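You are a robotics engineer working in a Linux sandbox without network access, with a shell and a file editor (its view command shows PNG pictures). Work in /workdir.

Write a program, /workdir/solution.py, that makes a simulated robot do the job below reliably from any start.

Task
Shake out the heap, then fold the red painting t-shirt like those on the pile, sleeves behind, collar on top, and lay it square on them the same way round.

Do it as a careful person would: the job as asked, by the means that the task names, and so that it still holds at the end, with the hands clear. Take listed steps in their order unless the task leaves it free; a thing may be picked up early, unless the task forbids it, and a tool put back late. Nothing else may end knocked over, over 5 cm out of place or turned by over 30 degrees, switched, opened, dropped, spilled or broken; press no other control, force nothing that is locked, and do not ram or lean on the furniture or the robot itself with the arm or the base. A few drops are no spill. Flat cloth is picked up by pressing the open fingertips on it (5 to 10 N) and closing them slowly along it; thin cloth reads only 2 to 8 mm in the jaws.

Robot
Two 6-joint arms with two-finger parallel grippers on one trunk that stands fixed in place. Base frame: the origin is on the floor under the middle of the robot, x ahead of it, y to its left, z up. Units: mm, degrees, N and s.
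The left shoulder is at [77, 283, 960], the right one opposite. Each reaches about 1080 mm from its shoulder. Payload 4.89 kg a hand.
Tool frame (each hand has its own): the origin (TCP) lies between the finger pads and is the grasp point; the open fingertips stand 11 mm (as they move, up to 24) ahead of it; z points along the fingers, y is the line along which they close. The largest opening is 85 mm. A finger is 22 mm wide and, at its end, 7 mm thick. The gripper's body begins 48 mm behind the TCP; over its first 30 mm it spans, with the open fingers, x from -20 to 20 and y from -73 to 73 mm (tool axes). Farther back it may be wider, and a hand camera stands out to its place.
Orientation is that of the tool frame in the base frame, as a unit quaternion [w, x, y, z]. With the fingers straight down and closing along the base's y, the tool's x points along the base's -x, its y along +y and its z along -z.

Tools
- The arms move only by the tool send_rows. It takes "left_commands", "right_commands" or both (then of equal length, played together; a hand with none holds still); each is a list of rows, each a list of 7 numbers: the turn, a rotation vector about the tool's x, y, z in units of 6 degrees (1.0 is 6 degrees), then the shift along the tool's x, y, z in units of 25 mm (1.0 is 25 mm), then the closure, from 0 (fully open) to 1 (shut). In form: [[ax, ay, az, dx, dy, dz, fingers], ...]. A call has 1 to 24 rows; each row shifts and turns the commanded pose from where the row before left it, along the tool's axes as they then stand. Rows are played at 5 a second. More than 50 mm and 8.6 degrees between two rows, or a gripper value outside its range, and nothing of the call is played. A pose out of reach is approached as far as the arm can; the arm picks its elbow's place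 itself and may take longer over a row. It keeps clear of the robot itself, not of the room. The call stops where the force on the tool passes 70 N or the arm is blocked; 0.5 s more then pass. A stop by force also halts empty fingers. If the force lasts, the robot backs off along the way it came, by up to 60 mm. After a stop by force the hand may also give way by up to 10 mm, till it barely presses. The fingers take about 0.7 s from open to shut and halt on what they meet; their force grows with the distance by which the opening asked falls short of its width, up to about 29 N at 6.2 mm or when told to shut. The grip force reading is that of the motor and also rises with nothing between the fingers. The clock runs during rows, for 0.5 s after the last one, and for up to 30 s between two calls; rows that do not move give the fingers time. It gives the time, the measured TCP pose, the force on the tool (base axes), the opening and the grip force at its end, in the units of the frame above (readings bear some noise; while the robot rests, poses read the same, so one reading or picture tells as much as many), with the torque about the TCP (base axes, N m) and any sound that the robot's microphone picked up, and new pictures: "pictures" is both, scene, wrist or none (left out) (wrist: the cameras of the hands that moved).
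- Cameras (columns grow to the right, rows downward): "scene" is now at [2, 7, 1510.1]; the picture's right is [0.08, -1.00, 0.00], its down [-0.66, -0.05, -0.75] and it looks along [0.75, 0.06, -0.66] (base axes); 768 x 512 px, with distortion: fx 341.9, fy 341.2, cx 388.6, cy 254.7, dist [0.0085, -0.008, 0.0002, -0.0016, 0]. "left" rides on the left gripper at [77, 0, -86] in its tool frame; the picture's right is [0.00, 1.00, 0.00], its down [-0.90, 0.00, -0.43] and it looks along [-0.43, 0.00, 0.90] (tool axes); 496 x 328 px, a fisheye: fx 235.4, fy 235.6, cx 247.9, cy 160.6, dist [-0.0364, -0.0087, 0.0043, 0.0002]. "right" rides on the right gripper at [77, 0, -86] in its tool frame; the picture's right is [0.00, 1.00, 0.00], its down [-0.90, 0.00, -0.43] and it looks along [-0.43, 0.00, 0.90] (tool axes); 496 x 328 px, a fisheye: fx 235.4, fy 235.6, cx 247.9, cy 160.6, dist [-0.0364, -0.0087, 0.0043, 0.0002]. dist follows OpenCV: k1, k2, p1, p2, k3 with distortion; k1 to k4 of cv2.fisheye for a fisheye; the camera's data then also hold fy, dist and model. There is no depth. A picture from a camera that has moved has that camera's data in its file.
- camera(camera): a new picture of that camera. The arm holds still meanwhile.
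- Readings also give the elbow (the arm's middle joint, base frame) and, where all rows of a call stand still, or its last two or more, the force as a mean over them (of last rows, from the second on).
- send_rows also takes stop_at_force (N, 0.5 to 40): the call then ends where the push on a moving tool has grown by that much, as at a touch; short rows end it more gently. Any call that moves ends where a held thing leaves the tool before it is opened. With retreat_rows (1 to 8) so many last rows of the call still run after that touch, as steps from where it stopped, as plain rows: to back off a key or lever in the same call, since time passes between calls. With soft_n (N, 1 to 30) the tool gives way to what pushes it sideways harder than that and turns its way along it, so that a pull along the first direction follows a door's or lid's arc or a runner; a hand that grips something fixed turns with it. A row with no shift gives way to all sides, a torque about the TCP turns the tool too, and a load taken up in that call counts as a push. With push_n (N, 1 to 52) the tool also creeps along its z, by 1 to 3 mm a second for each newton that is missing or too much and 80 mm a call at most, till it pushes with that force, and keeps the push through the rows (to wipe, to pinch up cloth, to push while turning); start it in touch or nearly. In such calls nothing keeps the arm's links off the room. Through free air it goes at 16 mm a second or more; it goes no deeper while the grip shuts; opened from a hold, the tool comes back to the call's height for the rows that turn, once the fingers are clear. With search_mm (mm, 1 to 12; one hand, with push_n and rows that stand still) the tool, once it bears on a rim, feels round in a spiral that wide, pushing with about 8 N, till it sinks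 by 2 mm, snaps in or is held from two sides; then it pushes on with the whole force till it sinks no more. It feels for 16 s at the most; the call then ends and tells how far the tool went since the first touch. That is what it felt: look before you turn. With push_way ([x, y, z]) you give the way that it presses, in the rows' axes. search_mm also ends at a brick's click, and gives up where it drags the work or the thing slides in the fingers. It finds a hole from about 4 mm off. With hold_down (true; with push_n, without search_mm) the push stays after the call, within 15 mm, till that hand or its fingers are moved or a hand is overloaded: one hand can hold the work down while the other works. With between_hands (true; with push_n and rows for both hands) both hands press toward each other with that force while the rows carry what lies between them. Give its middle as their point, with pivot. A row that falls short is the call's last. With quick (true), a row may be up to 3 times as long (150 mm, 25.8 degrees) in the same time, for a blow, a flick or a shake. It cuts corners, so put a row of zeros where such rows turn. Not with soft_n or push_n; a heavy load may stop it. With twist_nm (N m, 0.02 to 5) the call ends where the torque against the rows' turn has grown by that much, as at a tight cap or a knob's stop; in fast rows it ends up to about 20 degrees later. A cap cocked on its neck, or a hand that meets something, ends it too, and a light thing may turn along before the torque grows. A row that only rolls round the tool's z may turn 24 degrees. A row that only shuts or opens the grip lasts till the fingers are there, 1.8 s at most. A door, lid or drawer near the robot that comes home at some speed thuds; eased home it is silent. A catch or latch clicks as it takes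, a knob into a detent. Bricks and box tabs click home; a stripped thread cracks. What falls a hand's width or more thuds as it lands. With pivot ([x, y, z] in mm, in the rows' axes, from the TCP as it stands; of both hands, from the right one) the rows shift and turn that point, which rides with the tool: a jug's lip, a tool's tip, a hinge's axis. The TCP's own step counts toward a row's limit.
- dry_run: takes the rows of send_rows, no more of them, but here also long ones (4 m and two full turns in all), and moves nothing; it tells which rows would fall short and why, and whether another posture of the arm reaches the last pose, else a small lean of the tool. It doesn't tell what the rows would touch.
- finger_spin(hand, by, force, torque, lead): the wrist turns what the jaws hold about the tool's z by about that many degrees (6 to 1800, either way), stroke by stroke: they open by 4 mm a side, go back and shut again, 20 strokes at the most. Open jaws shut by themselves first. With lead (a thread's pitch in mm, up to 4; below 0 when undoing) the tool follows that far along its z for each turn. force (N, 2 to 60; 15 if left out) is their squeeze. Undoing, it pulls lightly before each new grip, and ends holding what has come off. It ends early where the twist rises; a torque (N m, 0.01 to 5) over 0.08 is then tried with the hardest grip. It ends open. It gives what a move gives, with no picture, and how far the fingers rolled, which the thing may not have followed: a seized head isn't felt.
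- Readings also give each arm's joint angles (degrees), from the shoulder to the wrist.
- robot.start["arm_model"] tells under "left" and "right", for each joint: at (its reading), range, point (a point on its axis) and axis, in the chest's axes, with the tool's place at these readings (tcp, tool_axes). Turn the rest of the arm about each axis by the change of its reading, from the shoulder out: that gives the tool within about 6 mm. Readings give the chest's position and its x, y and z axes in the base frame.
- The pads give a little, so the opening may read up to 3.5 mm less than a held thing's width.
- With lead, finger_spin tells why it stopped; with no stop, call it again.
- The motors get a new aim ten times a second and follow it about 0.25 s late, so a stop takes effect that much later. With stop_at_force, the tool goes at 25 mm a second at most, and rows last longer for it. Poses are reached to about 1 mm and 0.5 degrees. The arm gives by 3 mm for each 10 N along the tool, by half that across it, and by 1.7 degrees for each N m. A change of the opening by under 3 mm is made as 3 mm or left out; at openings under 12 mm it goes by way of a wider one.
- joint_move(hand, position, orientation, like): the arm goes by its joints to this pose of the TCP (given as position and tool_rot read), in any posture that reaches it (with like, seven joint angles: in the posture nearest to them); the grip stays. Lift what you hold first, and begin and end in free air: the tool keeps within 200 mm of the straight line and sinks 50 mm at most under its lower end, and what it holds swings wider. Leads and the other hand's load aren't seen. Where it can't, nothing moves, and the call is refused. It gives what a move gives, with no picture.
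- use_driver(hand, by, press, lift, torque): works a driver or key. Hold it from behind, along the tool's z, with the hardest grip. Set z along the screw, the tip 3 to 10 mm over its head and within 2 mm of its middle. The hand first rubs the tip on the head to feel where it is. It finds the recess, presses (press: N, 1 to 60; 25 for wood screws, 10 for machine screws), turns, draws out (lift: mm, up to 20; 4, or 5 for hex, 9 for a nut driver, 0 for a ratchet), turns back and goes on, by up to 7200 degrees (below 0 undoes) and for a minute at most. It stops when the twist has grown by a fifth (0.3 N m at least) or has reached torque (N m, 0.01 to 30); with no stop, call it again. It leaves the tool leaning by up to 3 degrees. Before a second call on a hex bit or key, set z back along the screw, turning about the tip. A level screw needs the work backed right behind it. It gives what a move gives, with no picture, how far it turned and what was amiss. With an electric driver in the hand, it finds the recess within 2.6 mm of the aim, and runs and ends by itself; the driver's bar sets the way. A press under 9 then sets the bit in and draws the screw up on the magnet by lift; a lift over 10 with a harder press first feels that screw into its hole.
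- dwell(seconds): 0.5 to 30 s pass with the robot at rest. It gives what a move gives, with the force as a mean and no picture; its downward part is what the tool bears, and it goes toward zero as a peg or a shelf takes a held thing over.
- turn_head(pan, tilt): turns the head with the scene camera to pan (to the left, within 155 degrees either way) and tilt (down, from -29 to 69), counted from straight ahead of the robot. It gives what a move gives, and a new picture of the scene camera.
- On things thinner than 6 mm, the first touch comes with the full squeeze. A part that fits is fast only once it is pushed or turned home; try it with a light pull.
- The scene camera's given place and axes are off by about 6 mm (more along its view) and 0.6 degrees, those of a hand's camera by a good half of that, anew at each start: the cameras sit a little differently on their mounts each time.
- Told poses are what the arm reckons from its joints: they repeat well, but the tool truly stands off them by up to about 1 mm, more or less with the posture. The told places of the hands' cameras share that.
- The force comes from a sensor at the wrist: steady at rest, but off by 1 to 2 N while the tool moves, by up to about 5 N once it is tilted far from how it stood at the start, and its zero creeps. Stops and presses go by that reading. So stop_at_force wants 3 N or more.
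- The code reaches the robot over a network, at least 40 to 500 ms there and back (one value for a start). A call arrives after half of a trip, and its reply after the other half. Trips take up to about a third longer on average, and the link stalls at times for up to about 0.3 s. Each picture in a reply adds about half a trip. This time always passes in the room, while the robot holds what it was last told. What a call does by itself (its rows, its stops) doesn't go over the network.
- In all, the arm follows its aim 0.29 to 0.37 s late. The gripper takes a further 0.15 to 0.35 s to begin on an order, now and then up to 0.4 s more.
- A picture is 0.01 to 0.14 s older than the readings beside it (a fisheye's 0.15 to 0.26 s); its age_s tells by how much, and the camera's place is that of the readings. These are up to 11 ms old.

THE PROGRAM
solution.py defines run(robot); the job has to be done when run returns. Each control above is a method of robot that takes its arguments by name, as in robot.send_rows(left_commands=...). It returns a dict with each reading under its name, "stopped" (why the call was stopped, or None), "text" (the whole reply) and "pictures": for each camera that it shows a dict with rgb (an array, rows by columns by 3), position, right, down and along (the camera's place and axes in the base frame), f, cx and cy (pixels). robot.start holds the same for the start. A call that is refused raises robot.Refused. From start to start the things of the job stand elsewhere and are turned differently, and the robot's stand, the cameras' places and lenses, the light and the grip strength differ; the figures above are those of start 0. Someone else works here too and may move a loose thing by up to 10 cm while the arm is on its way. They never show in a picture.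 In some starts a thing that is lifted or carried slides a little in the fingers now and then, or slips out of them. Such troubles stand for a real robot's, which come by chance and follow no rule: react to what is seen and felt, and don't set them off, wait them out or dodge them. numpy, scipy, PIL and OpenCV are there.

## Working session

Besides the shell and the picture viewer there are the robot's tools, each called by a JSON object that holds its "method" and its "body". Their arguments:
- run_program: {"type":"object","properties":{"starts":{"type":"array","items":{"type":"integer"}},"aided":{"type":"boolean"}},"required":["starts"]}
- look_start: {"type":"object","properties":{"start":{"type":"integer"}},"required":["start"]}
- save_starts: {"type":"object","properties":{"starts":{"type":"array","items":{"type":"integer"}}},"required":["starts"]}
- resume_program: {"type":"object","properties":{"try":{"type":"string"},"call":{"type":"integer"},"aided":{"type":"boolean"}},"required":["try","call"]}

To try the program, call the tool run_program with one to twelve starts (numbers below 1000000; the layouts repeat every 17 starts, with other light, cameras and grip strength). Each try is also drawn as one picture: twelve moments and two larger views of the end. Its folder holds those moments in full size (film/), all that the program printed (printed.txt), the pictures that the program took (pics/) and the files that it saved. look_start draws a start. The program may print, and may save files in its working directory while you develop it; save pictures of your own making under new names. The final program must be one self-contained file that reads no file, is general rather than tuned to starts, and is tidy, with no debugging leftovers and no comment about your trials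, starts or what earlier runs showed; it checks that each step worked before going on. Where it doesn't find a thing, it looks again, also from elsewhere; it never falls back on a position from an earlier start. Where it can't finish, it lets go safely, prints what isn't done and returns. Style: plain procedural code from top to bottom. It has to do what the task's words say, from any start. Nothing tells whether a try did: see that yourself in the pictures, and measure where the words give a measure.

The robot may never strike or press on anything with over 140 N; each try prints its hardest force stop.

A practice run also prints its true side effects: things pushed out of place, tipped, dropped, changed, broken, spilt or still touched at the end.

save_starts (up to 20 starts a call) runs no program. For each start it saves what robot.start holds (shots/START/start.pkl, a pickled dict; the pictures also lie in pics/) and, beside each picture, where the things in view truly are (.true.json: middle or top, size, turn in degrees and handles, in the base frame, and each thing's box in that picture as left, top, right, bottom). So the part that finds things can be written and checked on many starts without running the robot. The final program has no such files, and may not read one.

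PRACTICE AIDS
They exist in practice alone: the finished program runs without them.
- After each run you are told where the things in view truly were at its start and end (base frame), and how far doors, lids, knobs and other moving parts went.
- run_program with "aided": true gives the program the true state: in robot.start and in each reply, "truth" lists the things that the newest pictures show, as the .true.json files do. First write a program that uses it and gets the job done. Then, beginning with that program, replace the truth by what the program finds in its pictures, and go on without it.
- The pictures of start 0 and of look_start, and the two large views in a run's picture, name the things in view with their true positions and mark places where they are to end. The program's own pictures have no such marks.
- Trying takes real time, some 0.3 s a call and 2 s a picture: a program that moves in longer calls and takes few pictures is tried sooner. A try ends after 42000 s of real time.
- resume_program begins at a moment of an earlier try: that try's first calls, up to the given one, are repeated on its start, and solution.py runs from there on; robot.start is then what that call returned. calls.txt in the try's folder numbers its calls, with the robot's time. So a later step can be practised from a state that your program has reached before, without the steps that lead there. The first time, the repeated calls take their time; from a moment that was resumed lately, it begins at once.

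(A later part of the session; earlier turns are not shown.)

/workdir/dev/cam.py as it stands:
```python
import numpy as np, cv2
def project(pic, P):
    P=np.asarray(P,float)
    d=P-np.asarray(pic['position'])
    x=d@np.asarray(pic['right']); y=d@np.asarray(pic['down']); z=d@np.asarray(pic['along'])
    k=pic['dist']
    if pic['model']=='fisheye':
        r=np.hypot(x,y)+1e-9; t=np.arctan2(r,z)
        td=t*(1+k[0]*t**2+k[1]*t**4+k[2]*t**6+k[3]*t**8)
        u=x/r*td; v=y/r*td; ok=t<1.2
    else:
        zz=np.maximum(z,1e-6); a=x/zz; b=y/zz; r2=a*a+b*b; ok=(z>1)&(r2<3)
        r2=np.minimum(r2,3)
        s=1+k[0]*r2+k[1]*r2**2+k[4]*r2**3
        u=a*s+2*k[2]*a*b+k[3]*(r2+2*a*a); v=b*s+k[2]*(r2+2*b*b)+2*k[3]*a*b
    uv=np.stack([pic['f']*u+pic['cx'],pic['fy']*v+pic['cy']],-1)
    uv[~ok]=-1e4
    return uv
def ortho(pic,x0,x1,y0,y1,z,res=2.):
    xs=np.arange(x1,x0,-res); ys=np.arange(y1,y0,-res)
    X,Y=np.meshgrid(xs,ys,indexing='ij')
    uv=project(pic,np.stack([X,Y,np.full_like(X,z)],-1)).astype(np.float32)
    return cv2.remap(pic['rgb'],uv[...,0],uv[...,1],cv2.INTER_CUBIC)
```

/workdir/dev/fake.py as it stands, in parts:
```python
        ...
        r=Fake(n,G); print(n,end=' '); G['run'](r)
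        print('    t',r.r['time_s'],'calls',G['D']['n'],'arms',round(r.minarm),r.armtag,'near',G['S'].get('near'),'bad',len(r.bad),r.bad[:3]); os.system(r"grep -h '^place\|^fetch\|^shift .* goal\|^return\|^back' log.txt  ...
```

```bash
cd /workdir/dev; sed -n 276,302p c_steps.py; python3 ov.py b=-60,380,120,520 011 4 400 58 laid.0:left
```

```text
        far, aside = (abs(across), -along * np.sign(across)) if toward % 180.0 else (abs(along), across * np.sign(along))
        turn = np.clip(turn, -far / 6.0, far / 6.0)
        aside = np.clip(aside, -far * far / 2000.0, far * far / 2000.0)
        ahead = now[1] + turn / 2 + toward
        goal = now[0] + way(ahead) * far + way(ahead + 90.0) * aside, now[1] + turn
        dev_log('goal', goal)  #dev
        now = see(push_pile(curve(now, goal, toward, OPT['ps']), toward))
    raise Trouble('the pile did not slide back')


# ---------------------------------------------------------------- the steps

def near_line():
    """The nearest line across the table on which both hands can work in comfort."""
    for x in np.arange(35.0, 300.0, 5.0):
        line = [np.array([x, y, 0.0]) for y in range(40, 481, 40)]
        if all(distance(hand, point) > 300.0 for hand in HANDS for point in line) and \
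                S['turn'].inv().apply(line[0])[0] + S['origin'][0] > 295.0:
            break
    return x


def choose_place(pile):
    """Where the neck of the flat shirt is to lie, and the heading of its hem: on the table,
    beside the pile, and neither too far from the arms nor too near them."""
    necks = np.array([[x, y, 0.0] for x in range(10, 281, 10) for y in range(220, 351, 10)])
    places = []
```

View /tmp/m.png

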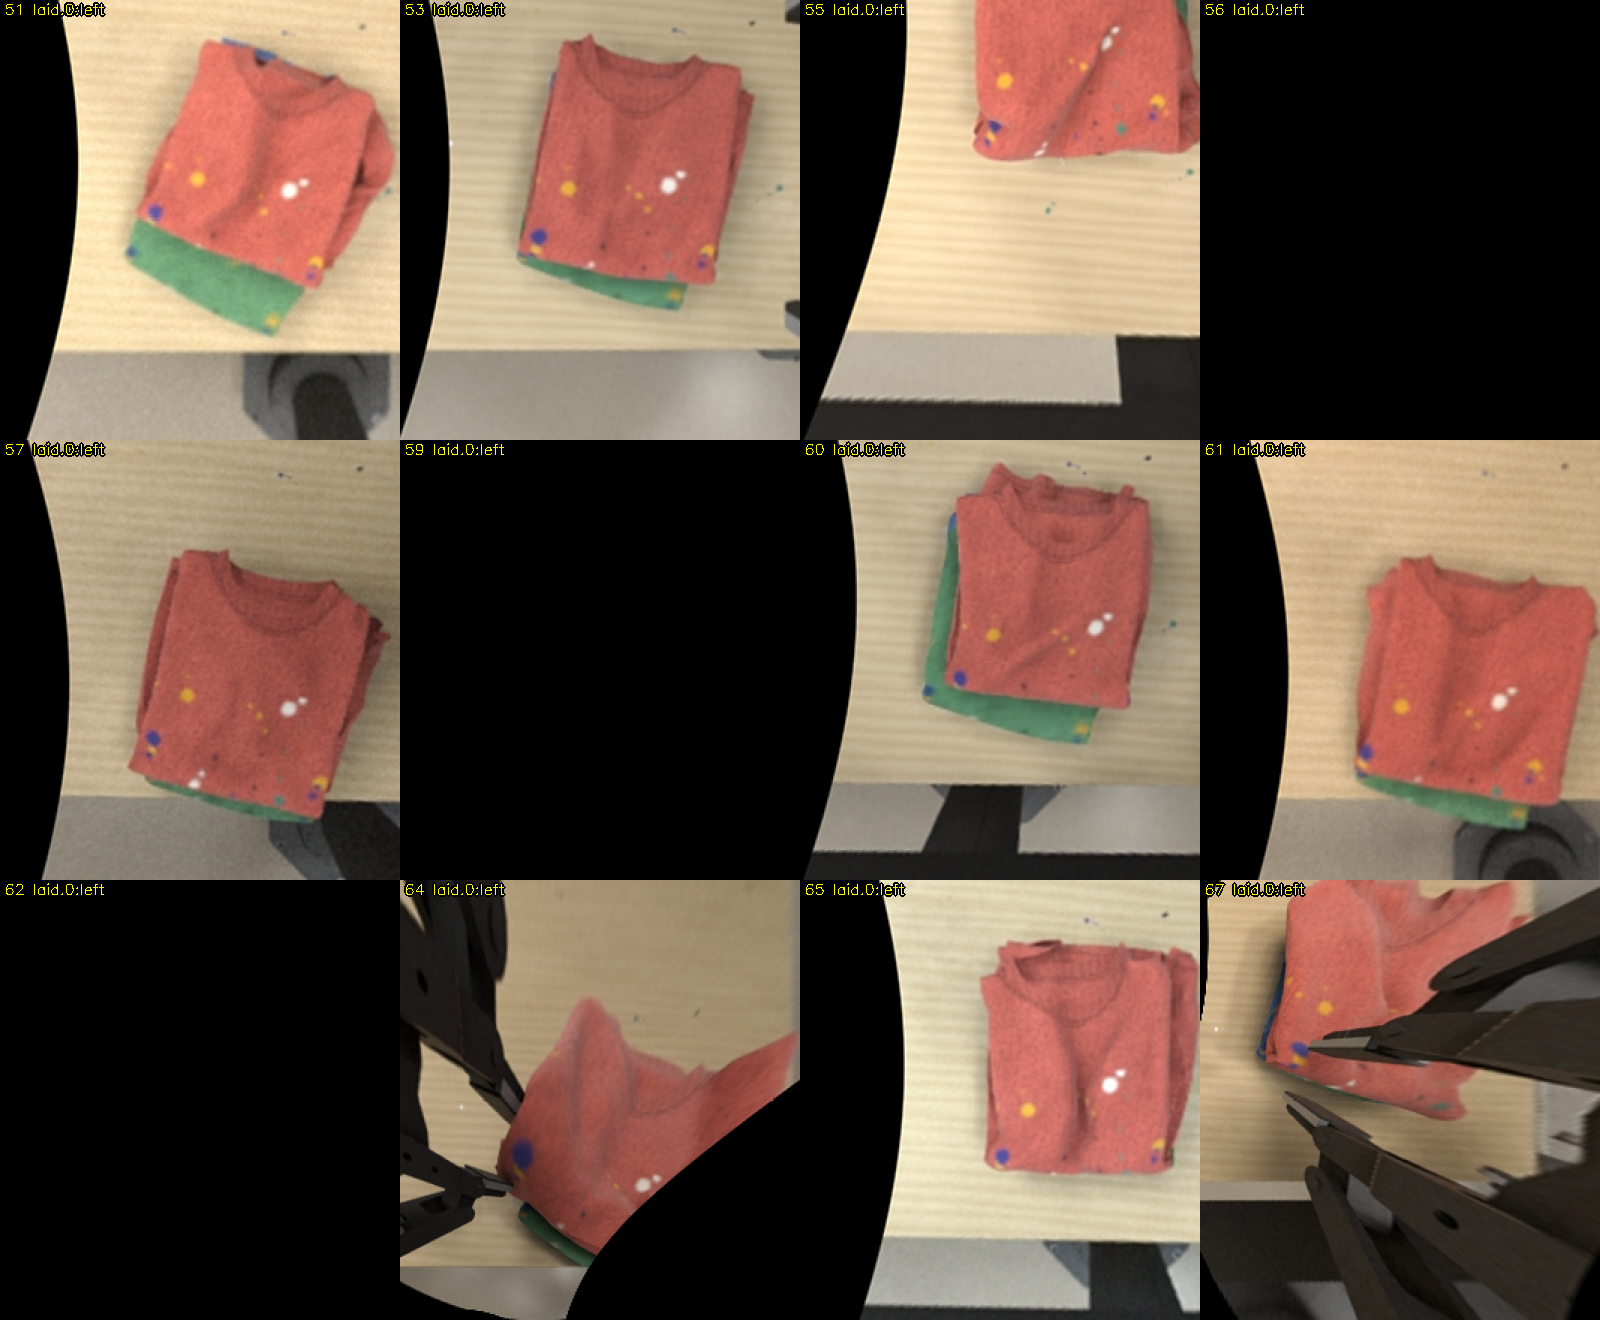

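```bash
cd /workdir/dev; python3 ov.py b=180,720,60,520 011 6 300 16 half.-1:left; cp /tmp/m.png /tmp/m1.png; python3 ov.py b=-20,720,0,560 011 6 300 8 hemL.-1; cp /tmp/m.png /tmp/m2.png; python3 ov.py b=-20,720,-40,620 011 6 300 4 flat.-1;  cp /tmp/m.png /tmp/m3.png
```

```text
(no output)
```

View /tmp/m1.png

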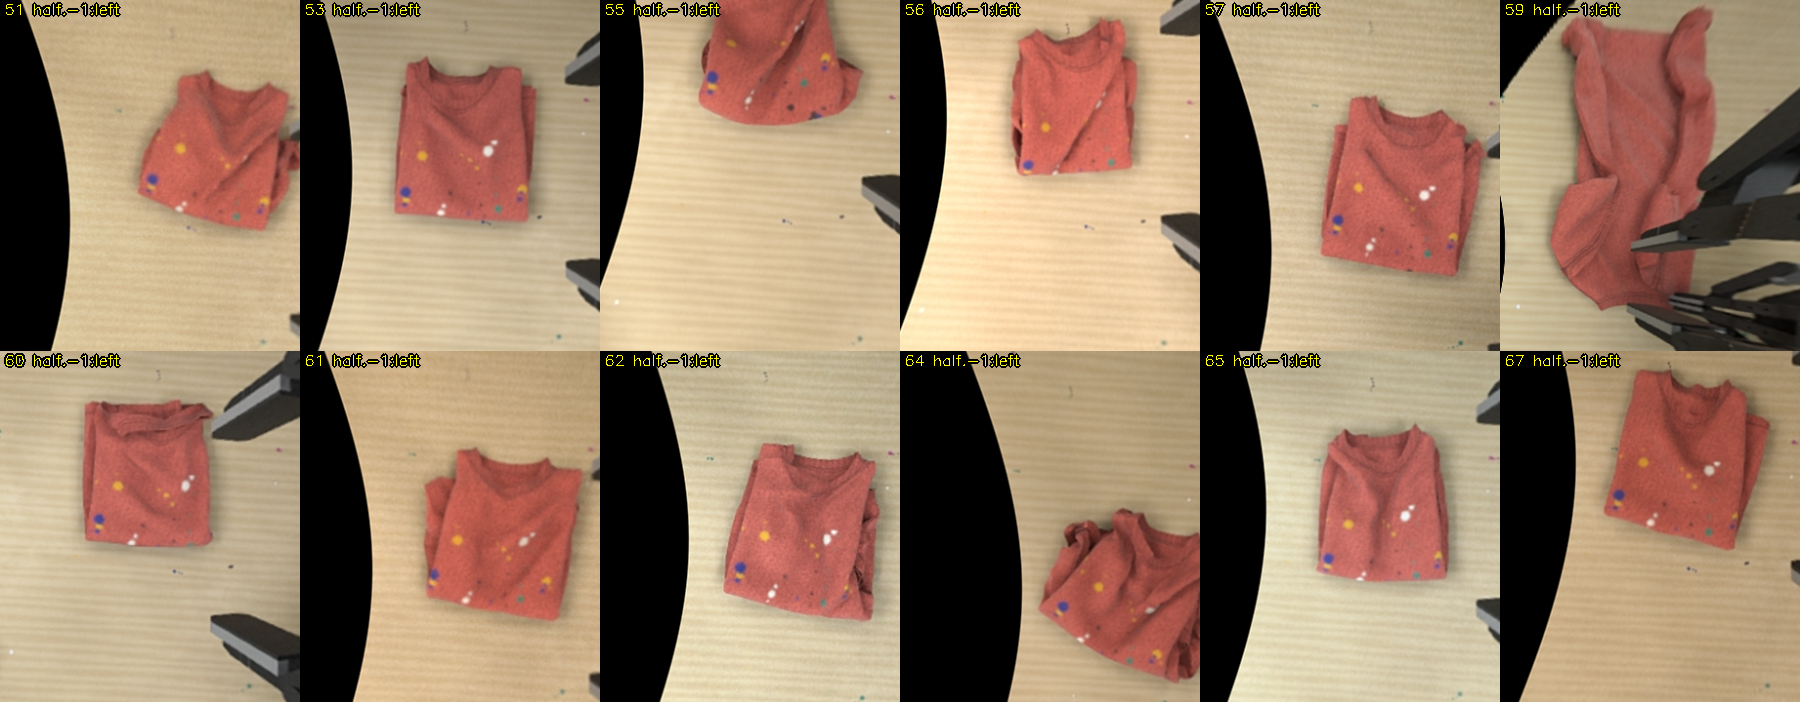

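View /tmp/m2.png

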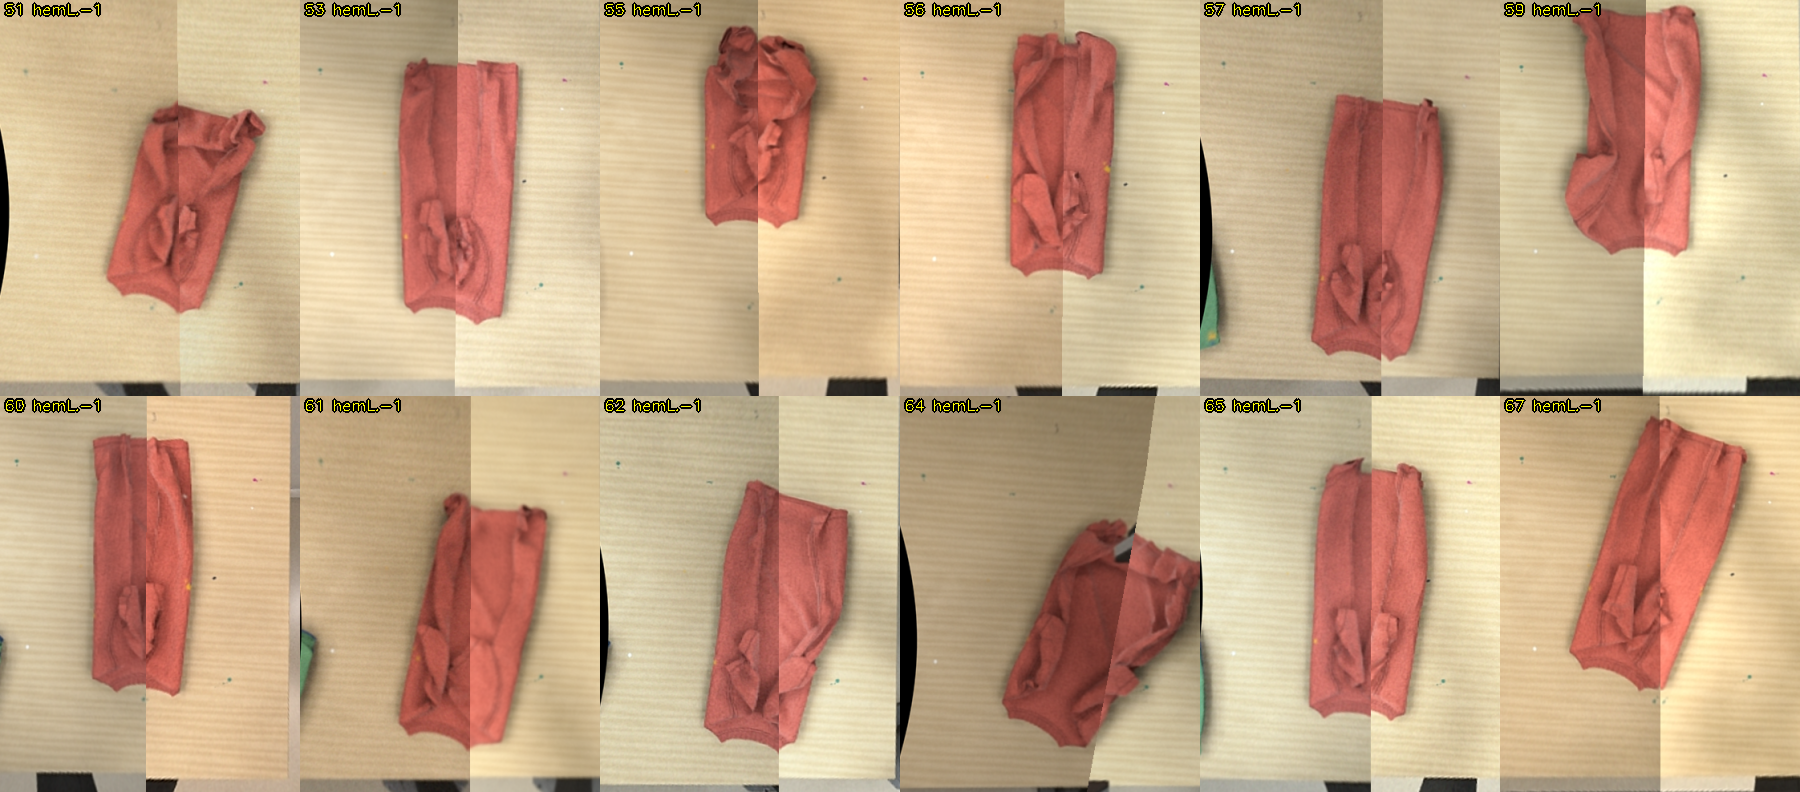

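View /tmp/m3.png

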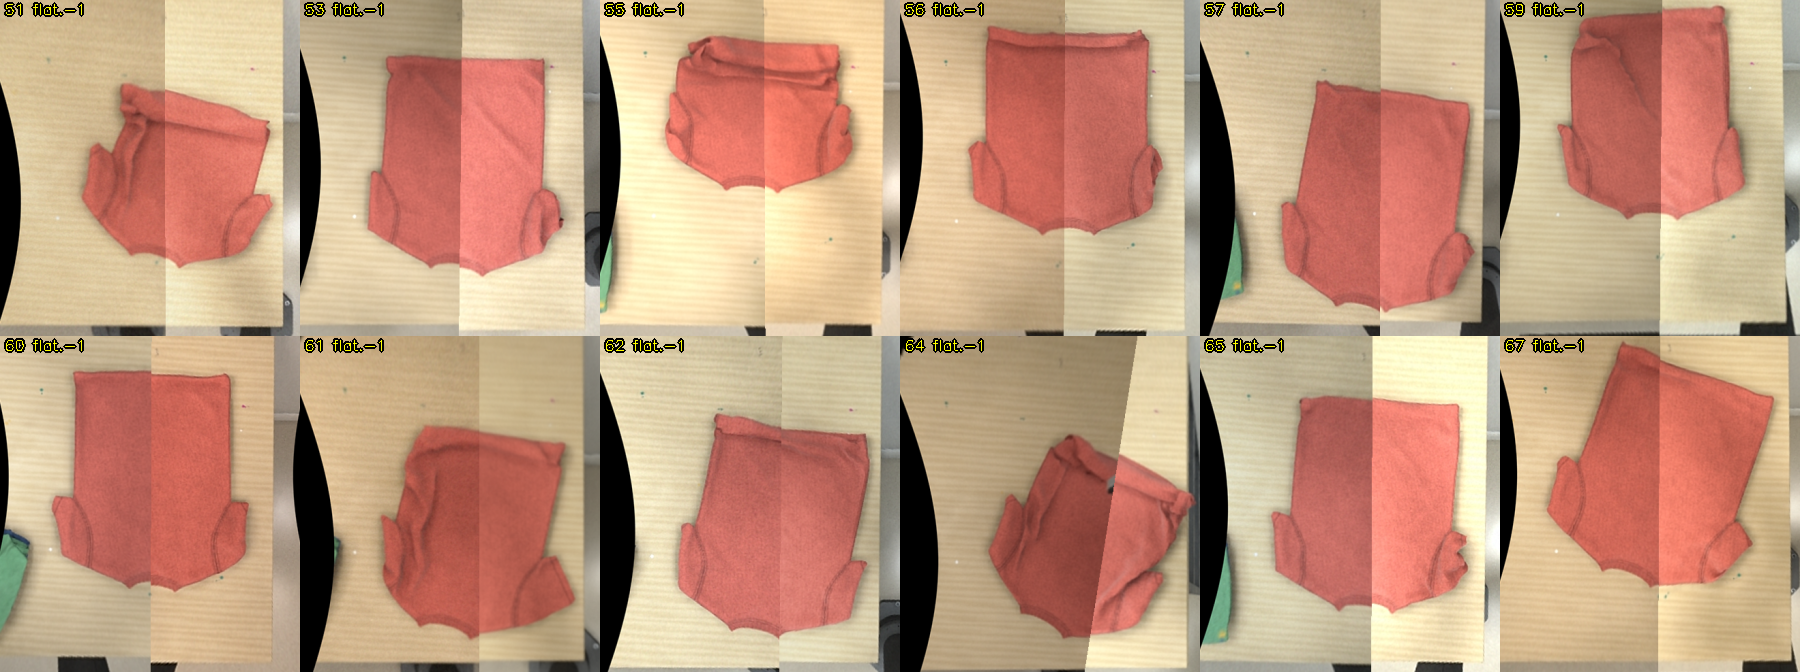

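```bash
cd /workdir/runs; for s in 51 53 55 56 57 59 60 61 62 64 65 67; do echo "== $s"; grep -E "^place|^shape (flat|strip|packet)" 011_start$s/log.txt | cut -c1-110; grep -E "^#[0-9]+ flat" 011_start$s/log.txt | cut -c1-150; grep -A12 -E "^#[0-9]+ flat" 011_start$s/log.txt | grep guard | cut -c1-90 | head -4; done
```

```text
== 51
place (np.float64(115.34146128614812), array([ 50., 320.,   0.]), -16.0)
shape flat [129. 274.] -12.5 len 380 
shape flat [155. 280.] -17.3 len 359 
shape strip [160. 275.] -15.5 len 371 
shape packet [386. 211.] -15.8 len 217 
#26 flat send13 real 3478 sim 91.8 l:[14, 484, 520] g4.9 f30.3 F[0, 0, 0] r:[-67, 200, 520] g5.5 f21.1 F[0, 0, -1]  
#27 flat send14 real 3630 sim 95.9 l:[512, 339, 33] g4.9 f30.8 F[0, -1, 3] r:[431, 55, 35] g5.5 f20.3 F[0, 0, 4]  
#28 flat send7 real 3747 sim 99.3 l:[270, 397, 308] g84.7 f0.0 F[0, 0, 0] r:[270, 118, 308] g85.3 f0.0 F[0, 0, 0]  
#29 flat send4 real 3755 sim 101.7 l:[503, 335, 137] g44.7 f0.1 F[0, 0, 0] r:[432, 43, 138] g45.2 f0.0 F[-1, 1, 0]  
#30 flat send4 real 3785 sim 104.0 l:[506, 348, 30] g45.2 f0.1 F[1, -1, 2] r:[436, 59, 29] g45.5 f0.3 F[-1, 0, 2]  
#31 flat send1P real 3959 sim 107.3 l:[506, 349, 29] g6.1 f21.4 F[0, 0, 7] r:[436, 59, 31] g6.1 f23.0 F[-1, 0, 6]  
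#32 flat send14 real 4143 sim 111.2 l:[13, 485, 519] g6.1 f20.7 F[0, 0, -1] r:[-69, 199, 520] g5.5 f21.3 F[0, 0, 0]  
#33 flat send14 real 4315 sim 115.3 l:[514, 340, 35] g6.1 f21.6 F[0, 0, 0] r:[433, 54, 37] g5.5 f21.6 F[-1, 0, 3]  
#34 flat send7 real 4405 sim 119.0 l:[272, 396, 309] g85.3 f0.1 F[0, 0, 0] r:[272, 119, 308] g85.3 f0.1 F[0, 0, 0]  
== 53
place (np.float64(77.40701369584062), array([120., 260.,   0.]), 0.0)
shape flat [129. 270.] -1.7 len 461 
shape strip [132. 274.] -1.5 len 470 
shape packet [387. 276.] -4.6 len 233 
#26 flat send16 real 3116 sim 81.1 l:[38, 410, 520] g4.3 f14.3 F[0, 0, 0] r:[39, 113, 519] g3.1 f21.7 F[1, -1, 0]  
#27 flat send14 real 3228 sim 84.7 l:[559, 410, 33] g4.3 f14.7 F[0, 0, 0] r:[559, 110, 34] g3.1 f21.7 F[0, 0, 0]  
#28 flat send13 real 3302 sim 88.7 l:[350, 399, 310] g85.2 f0.1 F[0, -1, 0] r:[349, 124, 301] g85.2 f0.0 F[1, -1, 0]  
   guard right [350. 122. 309.] [ 0.  0. -8.] lean 0
   guard right [350. 122. 309.] [ 0.  0. -8.] lean 0
== 55
place (np.float64(84.19496536420098), array([150., 260.,   0.]), 0.0)
shape flat [289. 355.] -16.6 len 368 
shape flat [304. 266.] -1.0 len 325 
shape strip [302. 276.] -3.8 len 359 
shape packet [532. 243.] 4.7 len 262 
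#26 flat send13 real 3185 sim 82.6 l:[69, 397, 521] g4.3 f40.7 F[0, 0, -1] r:[68, 124, 520] g4.9 f7.3 F[0, 0, 0]  
#27 flat send20 real 3379 sim 87.6 l:[590, 396, 35] g4.3 f41.0 F[-2, 0, 5] r:[591, 122, 35] g4.9 f7.6 F[0, 0, 3]  
#28 flat send7 real 3501 sim 91.4 l:[379, 397, 306] g85.3 f0.1 F[0, 0, 0] r:[381, 121, 309] g85.3 f0.0 F[0, 0, 0]  
#29 flat send4 real 3507 sim 93.5 l:[594, 420, 138] g45.2 f0.1 F[0, -1, 0] r:[606, 114, 137] g45.2 f0.0 F[1, 0, 0]  
#30 flat send3 real 3531 sim 95.2 l:[593, 418, 29] g45.5 f0.6 F[0, 0, 3] r:[607, 132, 30] g45.5 f0.8 F[0, -1, 4]  
#31 flat send1P real 3651 sim 97.7 l:[594, 418, 31] g7.2 f31.3 F[-3, 0, 8] r:[607, 132, 32] g4.9 f40.2 F[0, 0, 7]  
#32 flat send14 real 3839 sim 101.3 l:[70, 406, 521] g7.2 f30.3 F[0, 0, -1] r:[72, 116, 522] g4.3 f41.0 F[0, 0, 0]  
#33 flat send20 real 4064 sim 106.4 l:[591, 405, 35] g7.2 f29.8 F[-1, 0, 4] r:[590, 116, 35] g4.3 f41.1 F[0, 1, 2]  
#34 flat send7 real 4155 sim 109.7 l:[379, 398, 308] g84.7 f0.1 F[0, 0, 0] r:[380, 121, 308] g85.3 f0.0 F[0, 0, 0]  
== 56
place (np.float64(76.51290275751941), array([190., 260.,   0.]), 0.0)
shape flat [215. 258.] -0.7 len 430 
shape strip [212. 268.] -1.6 len 445 
shape packet [456. 257.] -1.7 len 230 
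#26 flat send12 real 3157 sim 82.2 l:[110, 415, 521] g3.6 f24.6 F[0, 0, 0] r:[110, 108, 521] g3.2 f25.0 F[1, 0, 0]  
#27 flat send12 real 3262 sim 85.5 l:[629, 414, 34] g3.6 f24.6 F[-1, 0, 1] r:[630, 102, 35] g3.2 f25.0 F[1, 0, 2]  
#28 flat send7 real 3332 sim 88.3 l:[420, 399, 301] g85.2 f0.1 F[0, 0, 1] r:[420, 122, 300] g84.8 f0.1 F[0, 0, 1]  
   guard left [420. 398. 309.] [ 0.  0. -8.] lean 0
   guard left [420. 398. 309.] [ 0.  0. -8.] lean 0
   guard right [420. 122. 309.] [ 0.  0. -8.] lean 0
   guard right [420. 122. 309.] [ 0.  0. -8.] lean 0
== 57
place (np.float64(283.87804808165066), array([ 50., 260.,   0.]), -8.0)
shape flat [ 44. 257.] -7.9 len 477 
shape strip [ 57. 257.] -7.0 len 477 
shape packet [311. 232.] -9.8 len 244 
#27 flat send18 real 3328 sim 87.6 l:[-9, 408, 561] g3.3 f8.7 F[0, 0, -1] r:[-50, 133, 560] g3.3 f20.6 F[0, 1, -1]  
#28 flat send15 real 3452 sim 91.4 l:[506, 335, 35] g3.3 f8.4 F[1, 0, 0] r:[466, 61, 34] g3.3 f21.3 F[0, 0, 0]  
#29 flat send11 real 3505 sim 95.0 l:[277, 365, 308] g85.1 f0.0 F[0, 0, 0] r:[278, 89, 309] g85.1 f0.1 F[0, 0, 0]  
== 59
place (np.float64(264.70882963527754), array([220., 250.,   0.]), 4.0)
shape flat [251. 298.] -1.6 len 445 
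shape strip [257. 320.] -4.1 len 447 
#26 flat send13 real 3520 sim 93.5 l:[130, 376, 480] g5.1 f30.4 F[0, 0, -1] r:[148, 115, 479] g4.0 f8.6 F[0, 0, -1]  
#27 flat send13 real 3646 sim 97.2 l:[650, 412, 34] g5.1 f30.1 F[0, 0, 0] r:[668, 148, 34] g4.0 f8.1 F[-1, 1, 1]  
#28 flat send7 real 3726 sim 100.5 l:[450, 404, 294] g85.1 f0.1 F[0, 0, 0] r:[449, 127, 292] g84.8 f0.0 F[0, 0, 0]  
   guard left [449. 404. 309.] [  0.   0. -16.] lean 0
   guard left [449. 404. 309.] [  0.   0. -16.] lean 0
   guard right [449. 128. 309.] [  0.   0. -16.] lean 0
   guard right [449. 128. 309.] [  0.   0. -16.] lean 0
== 60
place (np.float64(106.36612881896153), array([180., 290.,   0.]), 0.0)
shape flat [167. 294.] -0.8 len 472 
shape strip [171. 303.] -1.6 len 470 
shape packet [422. 294.] 1.2 len 217 
#26 flat send17 real 3128 sim 82.0 l:[100, 438, 520] g3.6 f26.8 F[0, -1, 0] r:[100, 142, 521] g3.6 f26.6 F[0, 0, 0]  
#27 flat send20 real 3285 sim 87.0 l:[619, 436, 32] g3.6 f27.0 F[0, 0, 0] r:[619, 142, 33] g3.6 f26.5 F[0, 0, 0]  
#28 flat send7 real 3352 sim 90.5 l:[410, 429, 301] g85.2 f0.0 F[0, 0, -1] r:[410, 152, 301] g85.2 f0.1 F[0, 0, 0]  
   guard left [410. 428. 309.] [ 0.  0. -8.] lean 0
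   guard left [410. 428. 309.] [ 0.  0. -8.] lean 0
   guard right [410. 152. 309.] [ 0.  0. -8.] lean 0
   guard right [410. 152. 309.] [ 0.  0. -8.] lean 0
== 61
place (np.float64(170.00375411136957), array([ 20., 260.,   0.]), -8.0)
shape flat [ 73. 284.] -11.2 len 437 
shape strip [ 79. 281.] -11.6 len 446 
shape packet [319. 225.] -5.0 len 240 
#26 flat send13 real 3294 sim 87.2 l:[-42, 406, 520] g6.0 f27.0 F[0, 0, 0] r:[-75, 139, 523] g3.6 f36.8 F[0, 0, 0]  
#27 flat send12 real 3432 sim 90.6 l:[474, 330, 35] g6.0 f27.4 F[0, 0, 4] r:[437, 65, 35] g3.6 f36.4 F[0, 0, 0]  
#28 flat send7 real 3541 sim 94.9 l:[247, 366, 307] g84.7 f0.1 F[0, 0, 0] r:[247, 91, 308] g84.7 f0.1 F[0, 0, 0]  
== 62
place (np.float64(287.41395083690156), array([ 60., 260.,   0.]), -8.0)
shape flat [ 72. 273.] -11.2 len 452 
shape strip [ 75. 278.] -11.8 len 465 
shape packet [322. 223.] -8.1 len 246 
#32 flat send17 real 3656 sim 100.9 l:[3, 418, 522] g3.7 f34.5 F[0, 0, -1] r:[-41, 126, 519] g2.5 f34.7 F[0, 0, 0]  
#33 flat send14 real 3810 sim 105.3 l:[515, 348, 33] g3.7 f35.0 F[0, 0, 1] r:[474, 51, 33] g2.5 f35.2 F[0, 0, 1]  
#34 flat send7 real 3870 sim 108.2 l:[287, 366, 309] g85.2 f0.1 F[0, 1, -1] r:[281, 81, 309] g85.2 f0.0 F[0, -1, 1]  
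== 64
place (np.float64(1412.6622099363706), array([ 20., 330.,   0.]), -28.0)
shape flat [ 68. 302.] -26.2 len 416 
shape flat [ 91. 304.] -28.1 len 389 
shape strip [ 97. 300.] -30.4 len 407 
shape packet [252. 201.] -25.4 len 218 
#27 flat send13 real 3569 sim 89.9 l:[18, 496, 521] g4.0 f22.4 F[0, 0, -1] r:[-116, 247, 516] g4.0 f22.7 F[-1, 0, -2]  
#28 flat send16 real 3724 sim 93.9 l:[473, 249, 34] g4.0 f23.1 F[-2, -1, 7] r:[340, -1, 33] g4.0 f22.7 F[-1, 1, 2]  
#29 flat send8 real 3837 sim 97.9 l:[223, 361, 306] g85.2 f0.0 F[1, 0, 0] r:[145, 8, 308] g85.2 f0.1 F[0, 0, 1]  
#30 flat send8 real 3845 sim 100.4 l:[467, 234, 137] g45.2 f0.0 F[0, 1, 0] r:[313, -38, 133] g45.2 f0.2 F[-1, 0, -1]  
#31 flat send4 real 3870 sim 102.3 l:[481, 256, 30] g45.2 f0.0 F[0, 0, 2] r:[339, 2, 29] g45.2 f0.0 F[-1, 0, -1]  
#32 flat send1P real 3954 sim 104.6 l:[480, 256, 32] g6.8 f13.1 F[-1, 1, 7] r:[339, 2, 30] g45.2 f0.1 F[-1, 0, 0]  
#33 flat send1P real 4169 sim 110.3 l:[480, 256, 32] g6.8 f13.1 F[-1, 1, 7] r:[340, 2, 30] g6.0 f12.4 F[-2, 0, 8]  
#34 flat send14 real 4313 sim 113.9 l:[19, 496, 521] g6.4 f12.4 F[0, 0, -1] r:[-117, 242, 518] g5.2 f22.6 F[-1, 0, -2]  
#35 flat send16 real 4470 sim 117.9 l:[476, 252, 33] g6.4 f12.8 F[0, 0, 4] r:[340, -4, 34] g5.2 f23.1 F[-1, 1, 2]  
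#36 flat send11 real 4538 sim 121.6 l:[222, 360, 308] g85.2 f0.2 F[0, 0, 0] r:[143, 7, 307] g85.2 f0.1 F[0, 0, 0]  
== 65
place (np.float64(71.64195003511378), array([110., 260.,   0.]), -4.0)
shape flat [124. 262.] -5.1 len 456 
shape strip [125. 264.] -4.3 len 469 
shape packet [370. 236.] 1.8 len 224 
#26 flat send13 real 3422 sim 87.5 l:[39, 422, 560] g3.5 f38.3 F[0, 0, -1] r:[20, 107, 561] g2.9 f38.7 F[0, 1, 0]  
#27 flat send15 real 3565 sim 91.8 l:[558, 384, 33] g3.5 f38.7 F[0, 0, 1] r:[539, 75, 35] g2.9 f38.8 F[0, 0, 1]  
#28 flat send7 real 3636 sim 95.5 l:[339, 382, 308] g85.1 f0.0 F[1, 1, 0] r:[338, 106, 308] g84.8 f0.2 F[0, 0, -1]  
== 67
place (np.float64(193.49155034816295), array([200., 350.,   0.]), -20.0)
shape flat [195. 338.] -19.1 len 469 
shape strip [199. 347.] -19.5 len 479 
shape packet [441. 261.] -14.6 len 239 
#29 flat send13 real 3654 sim 103.8 l:[175, 523, 519] g3.2 f29.7 F[0, 0, 0] r:[70, 232, 519] g3.2 f29.8 F[0, 0, 0]  
#30 flat send20 real 3836 sim 109.3 l:[665, 343, 34] g3.2 f29.5 F[0, 0, 0] r:[562, 58, 34] g3.2 f30.0 F[0, 0, 0]  
#31 flat send7 real 3916 sim 112.5 l:[417, 410, 301] g85.1 f0.1 F[0, 0, 1] r:[415, 134, 301] g85.1 f0.1 F[0, 0, 0]  
   guard left [416. 409. 309.] [ 0.  0. -8.] lean 0
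   guard left [416. 409. 309.] [ 0.  0. -8.] lean 0
   guard right [416. 133. 309.] [ 0.  0. -8.] lean 0
   guard right [416. 133. 309.] [ 0.  0. -8.] lean 0
```

```bash
cd /workdir/dev; python3 kv.py 011 6 300 flat.0:scene:c
```

```text
(no output)
```

View /tmp/m.png

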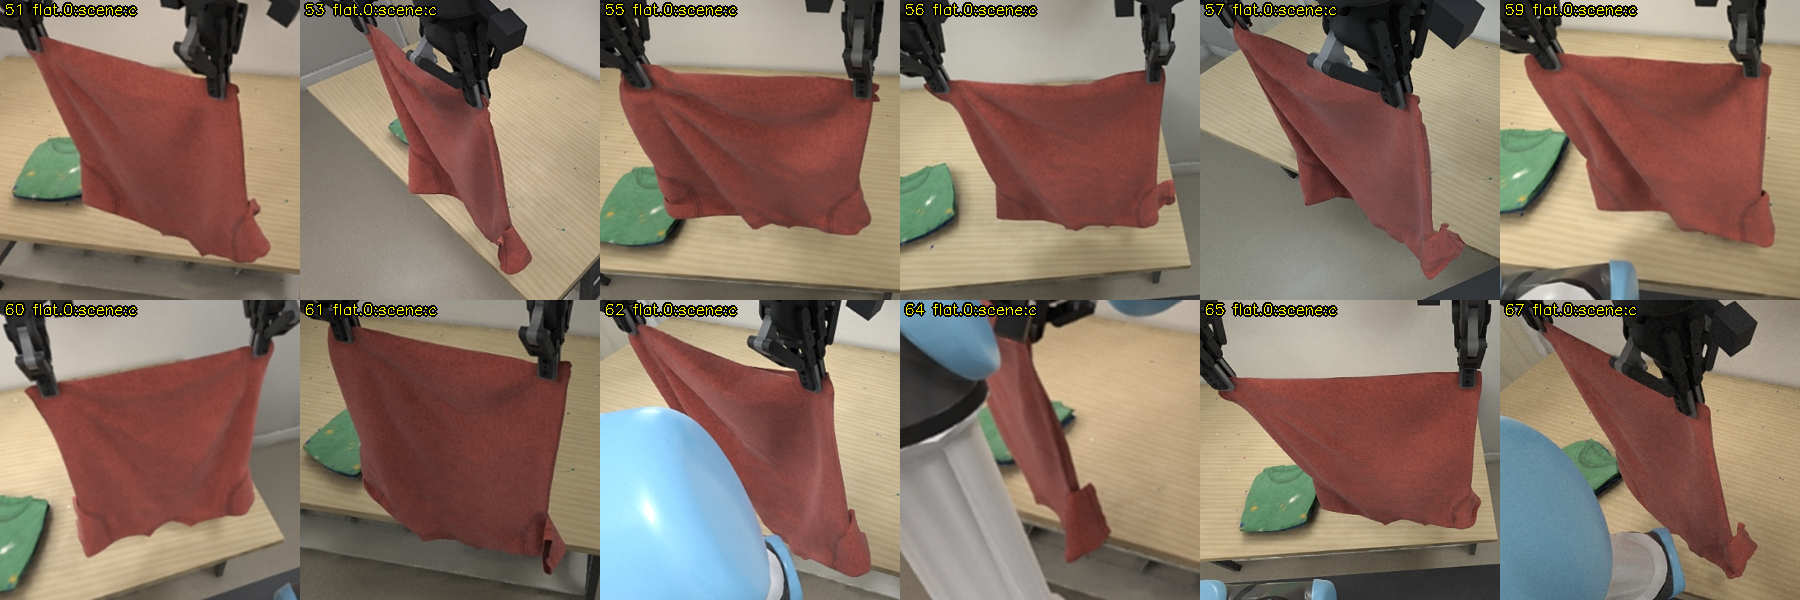

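```bash
cd /workdir/runs; for s in 51 53 55 56 57 59 60 61 62 64 65 67; do echo "== $s $(grep -E '^place' 011_start$s/log.txt | sed 's/.*array//')"; awk '/^#/{t=$2; n=$1; l=$8 $9 $10} /^   T/{if(t=="flat") print n,l,$0}' 011_start$s/log.txt | cut -c1-230; done
```

```text
== 51 ([ 50., 320.,   0.]), -16.0)
#26 l:[14,484,520]    T [[18, 499, 492], [-64, 199, 478], [-36, 168, 172], [60, 503, 157]] neck [-21, 314, 97] open 0.11 top 518.0
#28 l:[270,397,308]    T [[510, 354, 4], [422, 64, 12], [214, 100, 3], [277, 411, 3]] neck [133, 271, 4] open 0.75 top 32.0
#29 l:[503,335,137]    T [[510, 354, 4], [422, 64, 12], [214, 100, 3], [277, 411, 3]] neck [133, 271, 4] open 0.75 top 32.0
#32 l:[13,485,519]    T [[15, 488, 496], [-69, 199, 486], [-29, 171, 193], [60, 493, 198]] neck [-26, 336, 120] open 0.11 top 523.0
#34 l:[272,396,309]    T [[511, 350, 14], [428, 59, 13], [248, 92, 3], [327, 385, 3]] neck [158, 275, 4] open 0.67 top 40.0
== 53 ([120., 260.,   0.]), 0.0)
#26 l:[38,410,520]    T [[40, 432, 496], [40, 97, 500], [-12, 79, 123], [18, 421, 122]] neck [30, 262, 54] open 0.12 top 516.0
#28 l:[350,399,310]    T [[590, 431, 5], [583, 92, 6], [240, 64, 4], [245, 413, 4]] neck [136, 276, 5] open 0.88 top 30.0
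== 55 ([150., 260.,   0.]), 0.0)
#26 l:[69,397,521]    T [[80, 444, 440], [69, 102, 486], [100, 125, 165], [110, 503, 234]] neck [68, 332, 134] open 0.12 top 526.0
#28 l:[379,397,306]    T [[593, 446, 4], [602, 107, 12], [359, 120, 3], [460, 479, 3]] neck [284, 329, 13] open 0.66 top 46.0
#29 l:[594,420,138]    T [[593, 446, 4], [602, 107, 12], [359, 120, 3], [460, 479, 3]] neck [284, 329, 13] open 0.66 top 46.0
#32 l:[70,406,521]    T [[72, 425, 492], [76, 91, 500], [105, 110, 204], [115, 484, 250]] neck [78, 290, 148] open 0.13 top 537.0
#34 l:[379,398,308]    T [[607, 425, 6], [587, 96, 9], [407, 98, 3], [472, 456, 3]] neck [310, 286, 4] open 0.61 top 55.0
== 56 ([190., 260.,   0.]), 0.0)
#26 l:[110,415,521]    T [[110, 439, 499], [112, 90, 506], [98, 50, 128], [148, 425, 123]] neck [94, 259, 55] open 0.13 top 520.0
#28 l:[420,399,301]    T [[666, 429, 4], [644, 91, 31], [332, 61, 10], [325, 413, 3]] neck [222, 253, 4] open 0.84 top 38.0
== 57 ([ 50., 260.,   0.]), -8.0)
#27 l:[-9,408,561]    T [[14, 425, 530], [-51, 114, 536], [-56, 83, 162], [-36, 440, 172]] neck [-67, 279, 94] open 0.14 top 555.0
#29 l:[277,365,308]    T [[543, 362, 7], [474, 42, 4], [142, 79, 3], [209, 379, 3]] neck [51, 264, 4] open 0.9 top 27.0
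== 59 ([220., 250.,   0.]), 4.0)
#26 l:[130,376,480]    T [[130, 369, 454], [151, 102, 459], [129, 105, 78], [169, 431, 106]] neck [105, 290, 26] open 0.14 top 477.0
#28 l:[450,404,294]    T [[664, 406, 4], [702, 137, 10], [340, 139, 3], [379, 421, 3]] neck [250, 289, 4] open 0.83 top 32.0
== 60 ([180., 290.,   0.]), 0.0)
#26 l:[100,438,520]    T [[106, 467, 501], [110, 127, 503], [106, 112, 116], [116, 475, 119]] neck [101, 283, 50] open 0.12 top 515.0
#28 l:[410,429,301]    T [[636, 465, 7], [636, 121, 5], [267, 120, 3], [290, 452, 3]] neck [174, 284, 4] open 0.93 top 26.0
== 61 ([ 20., 260.,   0.]), -8.0)
#26 l:[-42,406,520]    T [[-37, 428, 488], [-71, 113, 512], [-114, 121, 126], [28, 432, 164]] neck [-66, 316, 78] open 0.1 top 521.0
#28 l:[247,366,307]    T [[489, 351, 4], [473, 41, 3], [136, 20, 9], [271, 372, 3]] neck [87, 294, 4] open 0.8 top 33.0
== 62 ([ 60., 260.,   0.]), -8.0)
#32 l:[3,418,522]    T [[8, 440, 503], [-42, 112, 511], [-16, 114, 114], [34, 451, 131]] neck [-30, 285, 55] open 0.13 top 514.0
#34 l:[287,366,309]    T [[545, 363, 8], [502, 37, 21], [150, 111, 3], [236, 385, 3]] neck [84, 272, 4] open 0.87 top 29.0
== 64 ([ 20., 330.,   0.]), -28.0)
#27 l:[18,496,521]    T [[27, 499, 460], [-115, 259, 488], [-122, 223, 159], [61, 481, 162]] neck [-57, 380, 92] open 0.11 top 522.0
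#29 l:[223,361,306]    T [[475, 261, 4], [348, -11, 2], [94, 109, 4], [265, 383, 4]] neck [81, 310, 5] open 0.8 top 42.0
#30 l:[467,234,137]    T [[475, 261, 4], [348, -11, 2], [94, 109, 4], [265, 383, 4]] neck [81, 310, 5] open 0.8 top 42.0
#34 l:[19,496,521]    T [[25, 499, 490], [-123, 236, 487], [-67, 249, 176], [53, 460, 171]] neck [-45, 371, 99] open 0.12 top 532.0
#36 l:[222,360,308]    T [[479, 258, 7], [350, -26, 6], [151, 122, 4], [285, 348, 4]] neck [96, 302, 5] open 0.71 top 44.0
== 65 ([110., 260.,   0.]), -4.0)
#26 l:[39,422,560]    T [[41, 442, 538], [23, 90, 542], [44, 73, 179], [100, 412, 166]] neck [28, 258, 96] open 0.11 top 558.0
#28 l:[339,382,308]    T [[579, 401, 4], [559, 63, 4], [221, 54, 3], [246, 404, 3]] neck [124, 259, 4] open 0.89 top 37.0
== 67 ([200., 350.,   0.]), -20.0)
#29 l:[175,523,519]    T [[183, 543, 499], [68, 219, 503], [91, 202, 124], [228, 517, 120]] neck [99, 370, 49] open 0.12 top 514.0
#31 l:[417,410,301]    T [[700, 348, 11], [580, 36, 8], [271, 133, 3], [355, 456, 3]] neck [201, 334, 4] open 0.91 top 27.0
```

```bash
cd /workdir/dev; python3 ov.py b=-20,720,-40,620 011 6 300 4 sleeves.-2; cd ../runs; for s in 51 53 55 56 57 59 60 61 62 64 65 67; do echo "== $s"; grep -B9 -m1 -E "^#[0-9]+ flat" 011_start$s/log.txt | grep -E "^hem|^pose|^shift|   T|send1P" | cut -c1-170; done
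```

```text
== 51
pose left [337. 410.] aside, lean (0.0, 0)
pose right [348. 108.] aside, lean (0.0, 0)
   T [[338, 434, 3], [329, 108, 4], [32, 135, 3], [48, 478, 17]] neck [122, 203, 14] open 0.7 top 35.0
shift 2.0 -6.0 0.036
shift 0.0 0.0 0.018
#25 sleeves send1P real 3313 sim 88.1 l:[338, 404, 28] g5.2 f30.5 F[-1, -2, 6] r:[348, 108, 30] g6.1 f22.1 F[0, 0, 6]  
== 53
pose left [371. 408.] aside, lean (0.0, 0)
pose right [357. 109.] aside, lean (0.0, 0)
   T [[389, 433, 5], [367, 87, 5], [14, 148, 19], [44, 466, 20]] neck [94, 190, 25] open 0.65 top 55.0
shift 0.0 0.0 0.015
shift -2.0 0.0 0.017
#25 sleeves send1P real 2981 sim 77.2 l:[371, 408, 28] g4.8 f14.8 F[-1, 1, 8] r:[356, 110, 30] g3.6 f21.8 F[-1, -2, 7]  
== 55
pose left [372. 400.] aside, lean (0.0, 0)
pose right [433. 121.] aside, lean (0.0, 0)
   T [[295, 427, 4], [421, 102, 4], [85, 114, 8], [123, 488, 12]] neck [240, 230, 15] open 0.57 top 43.0
shift -8.0 -8.0 0.032
shift 0.0 6.0 0.035
#25 sleeves send1P real 3040 sim 79.1 l:[365, 392, 33] g5.2 f41.0 F[-1, 0, 8] r:[434, 127, 30] g5.2 f8.6 F[-1, 0, 7]  
== 56
pose left [427. 389.] aside, lean (0.0, 0)
pose right [398.  83.] aside, lean (0.0, 0)
   T [[452, 412, 4], [414, 59, 7], [39, 55, 19], [100, 486, 19]] neck [157, 213, 9] open 0.72 top 46.0
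shift 4.0 0.0 0.011
shift 0.0 -2.0 0.015
#25 sleeves send1P real 3063 sim 79.1 l:[432, 389, 28] g4.0 f24.4 F[-2, 1, 7] r:[398, 81, 28] g6.4 f3.8 F[0, 1, 7]  
== 57
pose left [459. 414.] aside, lean (-30.0, 21)
pose right [457. 117.] aside, lean (0.0, 0)
   T [[471, 441, 4], [466, 103, 6], [109, 122, 25], [131, 486, 14]] neck [203, 215, 20] open 0.69 top 41.0
shift -4.0 -2.0 0.017
shift 0.0 6.0 0.019
#25 sleeves send1P real 2973 sim 77.4 l:[451, 405, 30] g45.1 f0.0 F[0, -1, 0] r:[458, 123, 28] g3.3 f21.3 F[-1, 0, 6]  
#26 sleeves send1P real 3188 sim 83.2 l:[452, 405, 31] g3.3 f8.9 F[0, -2, 7] r:[457, 123, 28] g3.3 f21.5 F[0, -1, 5]  
== 59
pose left [507. 368.] aside, lean (0.0, 0)
pose right [512. 100.] aside, lean (0.0, 0)
   T [[509, 355, 4], [527, 80, 13], [145, 100, 5], [189, 484, 21]] neck [266, 220, 8] open 0.72 top 34.0
shift 0.0 -4.0 0.023
shift 0.0 0.0 0.015
#25 sleeves send1P real 3386 sim 90.0 l:[507, 364, 29] g6.1 f17.2 F[-1, 0, 7] r:[513, 100, 29] g4.5 f9.2 F[-2, 1, 7]  
== 60
pose left [439. 407.] aside, lean (0.0, 0)
pose right [406. 101.] aside, lean (0.0, 0)
   T [[460, 425, 9], [414, 84, 4], [68, 83, 24], [121, 472, 15]] neck [179, 195, 17] open 0.66 top 45.0
shift 2.0 -12.0 0.023
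shift -2.0 2.0 0.023
#25 sleeves send1P real 2983 sim 77.7 l:[442, 394, 28] g3.6 f26.9 F[-2, 1, 7] r:[404, 103, 29] g3.6 f26.4 F[-1, -1, 8]  
== 61
pose left [339. 388.] aside, lean (0.0, 0)
pose right [361.  99.] aside, lean (0.0, 0)
   T [[317, 393, 4], [380, 78, 12], [91, 64, 22], [41, 483, 20]] neck [132, 218, 8] open 0.67 top 42.0
shift -2.0 -14.0 0.018
shift 0.0 8.0 0.024
#25 sleeves send1P real 3157 sim 83.7 l:[337, 374, 30] g6.5 f27.4 F[-1, -2, 7] r:[360, 108, 29] g4.1 f36.6 F[0, -1, 6]  
== 62
pose left [364. 445.] aside, lean (0.0, 0)
pose right [369. 137.] aside, lean (0.0, 9)
   T [[382, 466, 7], [385, 122, 4], [84, 124, 55], [47, 483, 17]] neck [128, 216, 27] open 0.63 top 55.0
shift -2.0 -2.0 0.011
shift -2.0 10.0 0.026
#31 sleeves send1P real 3506 sim 96.4 l:[363, 443, 28] g3.7 f35.0 F[-1, 0, 7] r:[367, 145, 29] g2.5 f35.1 F[-2, 1, 7]  
== 64
pose left [318. 393.] aside, lean (0.0, 0)
pose right [341. 115.] aside, lean (-45.0, 48)
   T [[284, 384, 5], [347, 102, 5], [-4, 93, 17], [23, 482, 16]] neck [96, 216, 26] open 0.67 top 45.0
shift 2.0 -6.0 0.1
shift 0.0 0.0 0.654
#25 sleeves send1P real 3276 sim 83.2 l:[321, 387, 32] g4.4 f23.0 F[1, 0, 8] r:[331, 103, 29] g45.2 f0.1 F[-1, 0, -2]  
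#26 sleeves send1P real 3445 sim 86.6 l:[321, 387, 32] g4.4 f22.6 F[1, 0, 7] r:[331, 104, 27] g4.0 f22.9 F[-4, 1, 8]  
== 65
pose left [427. 379.] aside, lean (0.0, 0)
pose right [393.  74.] aside, lean (0.0, 0)
   T [[451, 402, 6], [404, 50, 11], [84, 78, 3], [122, 482, 15]] neck [163, 204, 11] open 0.7 top 62.0
shift 2.0 2.0 0.024
shift 0.0 -2.0 0.013
#25 sleeves send1P real 3285 sim 83.9 l:[430, 380, 28] g3.5 f39.0 F[0, 1, 7] r:[393, 72, 28] g2.9 f38.5 F[0, 0, 7]  
== 67
pose left [517. 373.] aside, lean (0.0, 0)
pose right [452.  72.] aside, lean (0.0, 0)
   T [[531, 390, 14], [453, 60, 5], [105, 122, 18], [193, 474, 15]] neck [245, 202, 19] open 0.66 top 42.0
shift -2.0 0.0 0.012
shift -6.0 2.0 0.012
#28 sleeves send1P real 3519 sim 100.0 l:[515, 372, 28] g3.2 f29.6 F[-1, 1, 7] r:[447, 75, 29] g3.2 f29.3 F[-1, 0, 7]  
```

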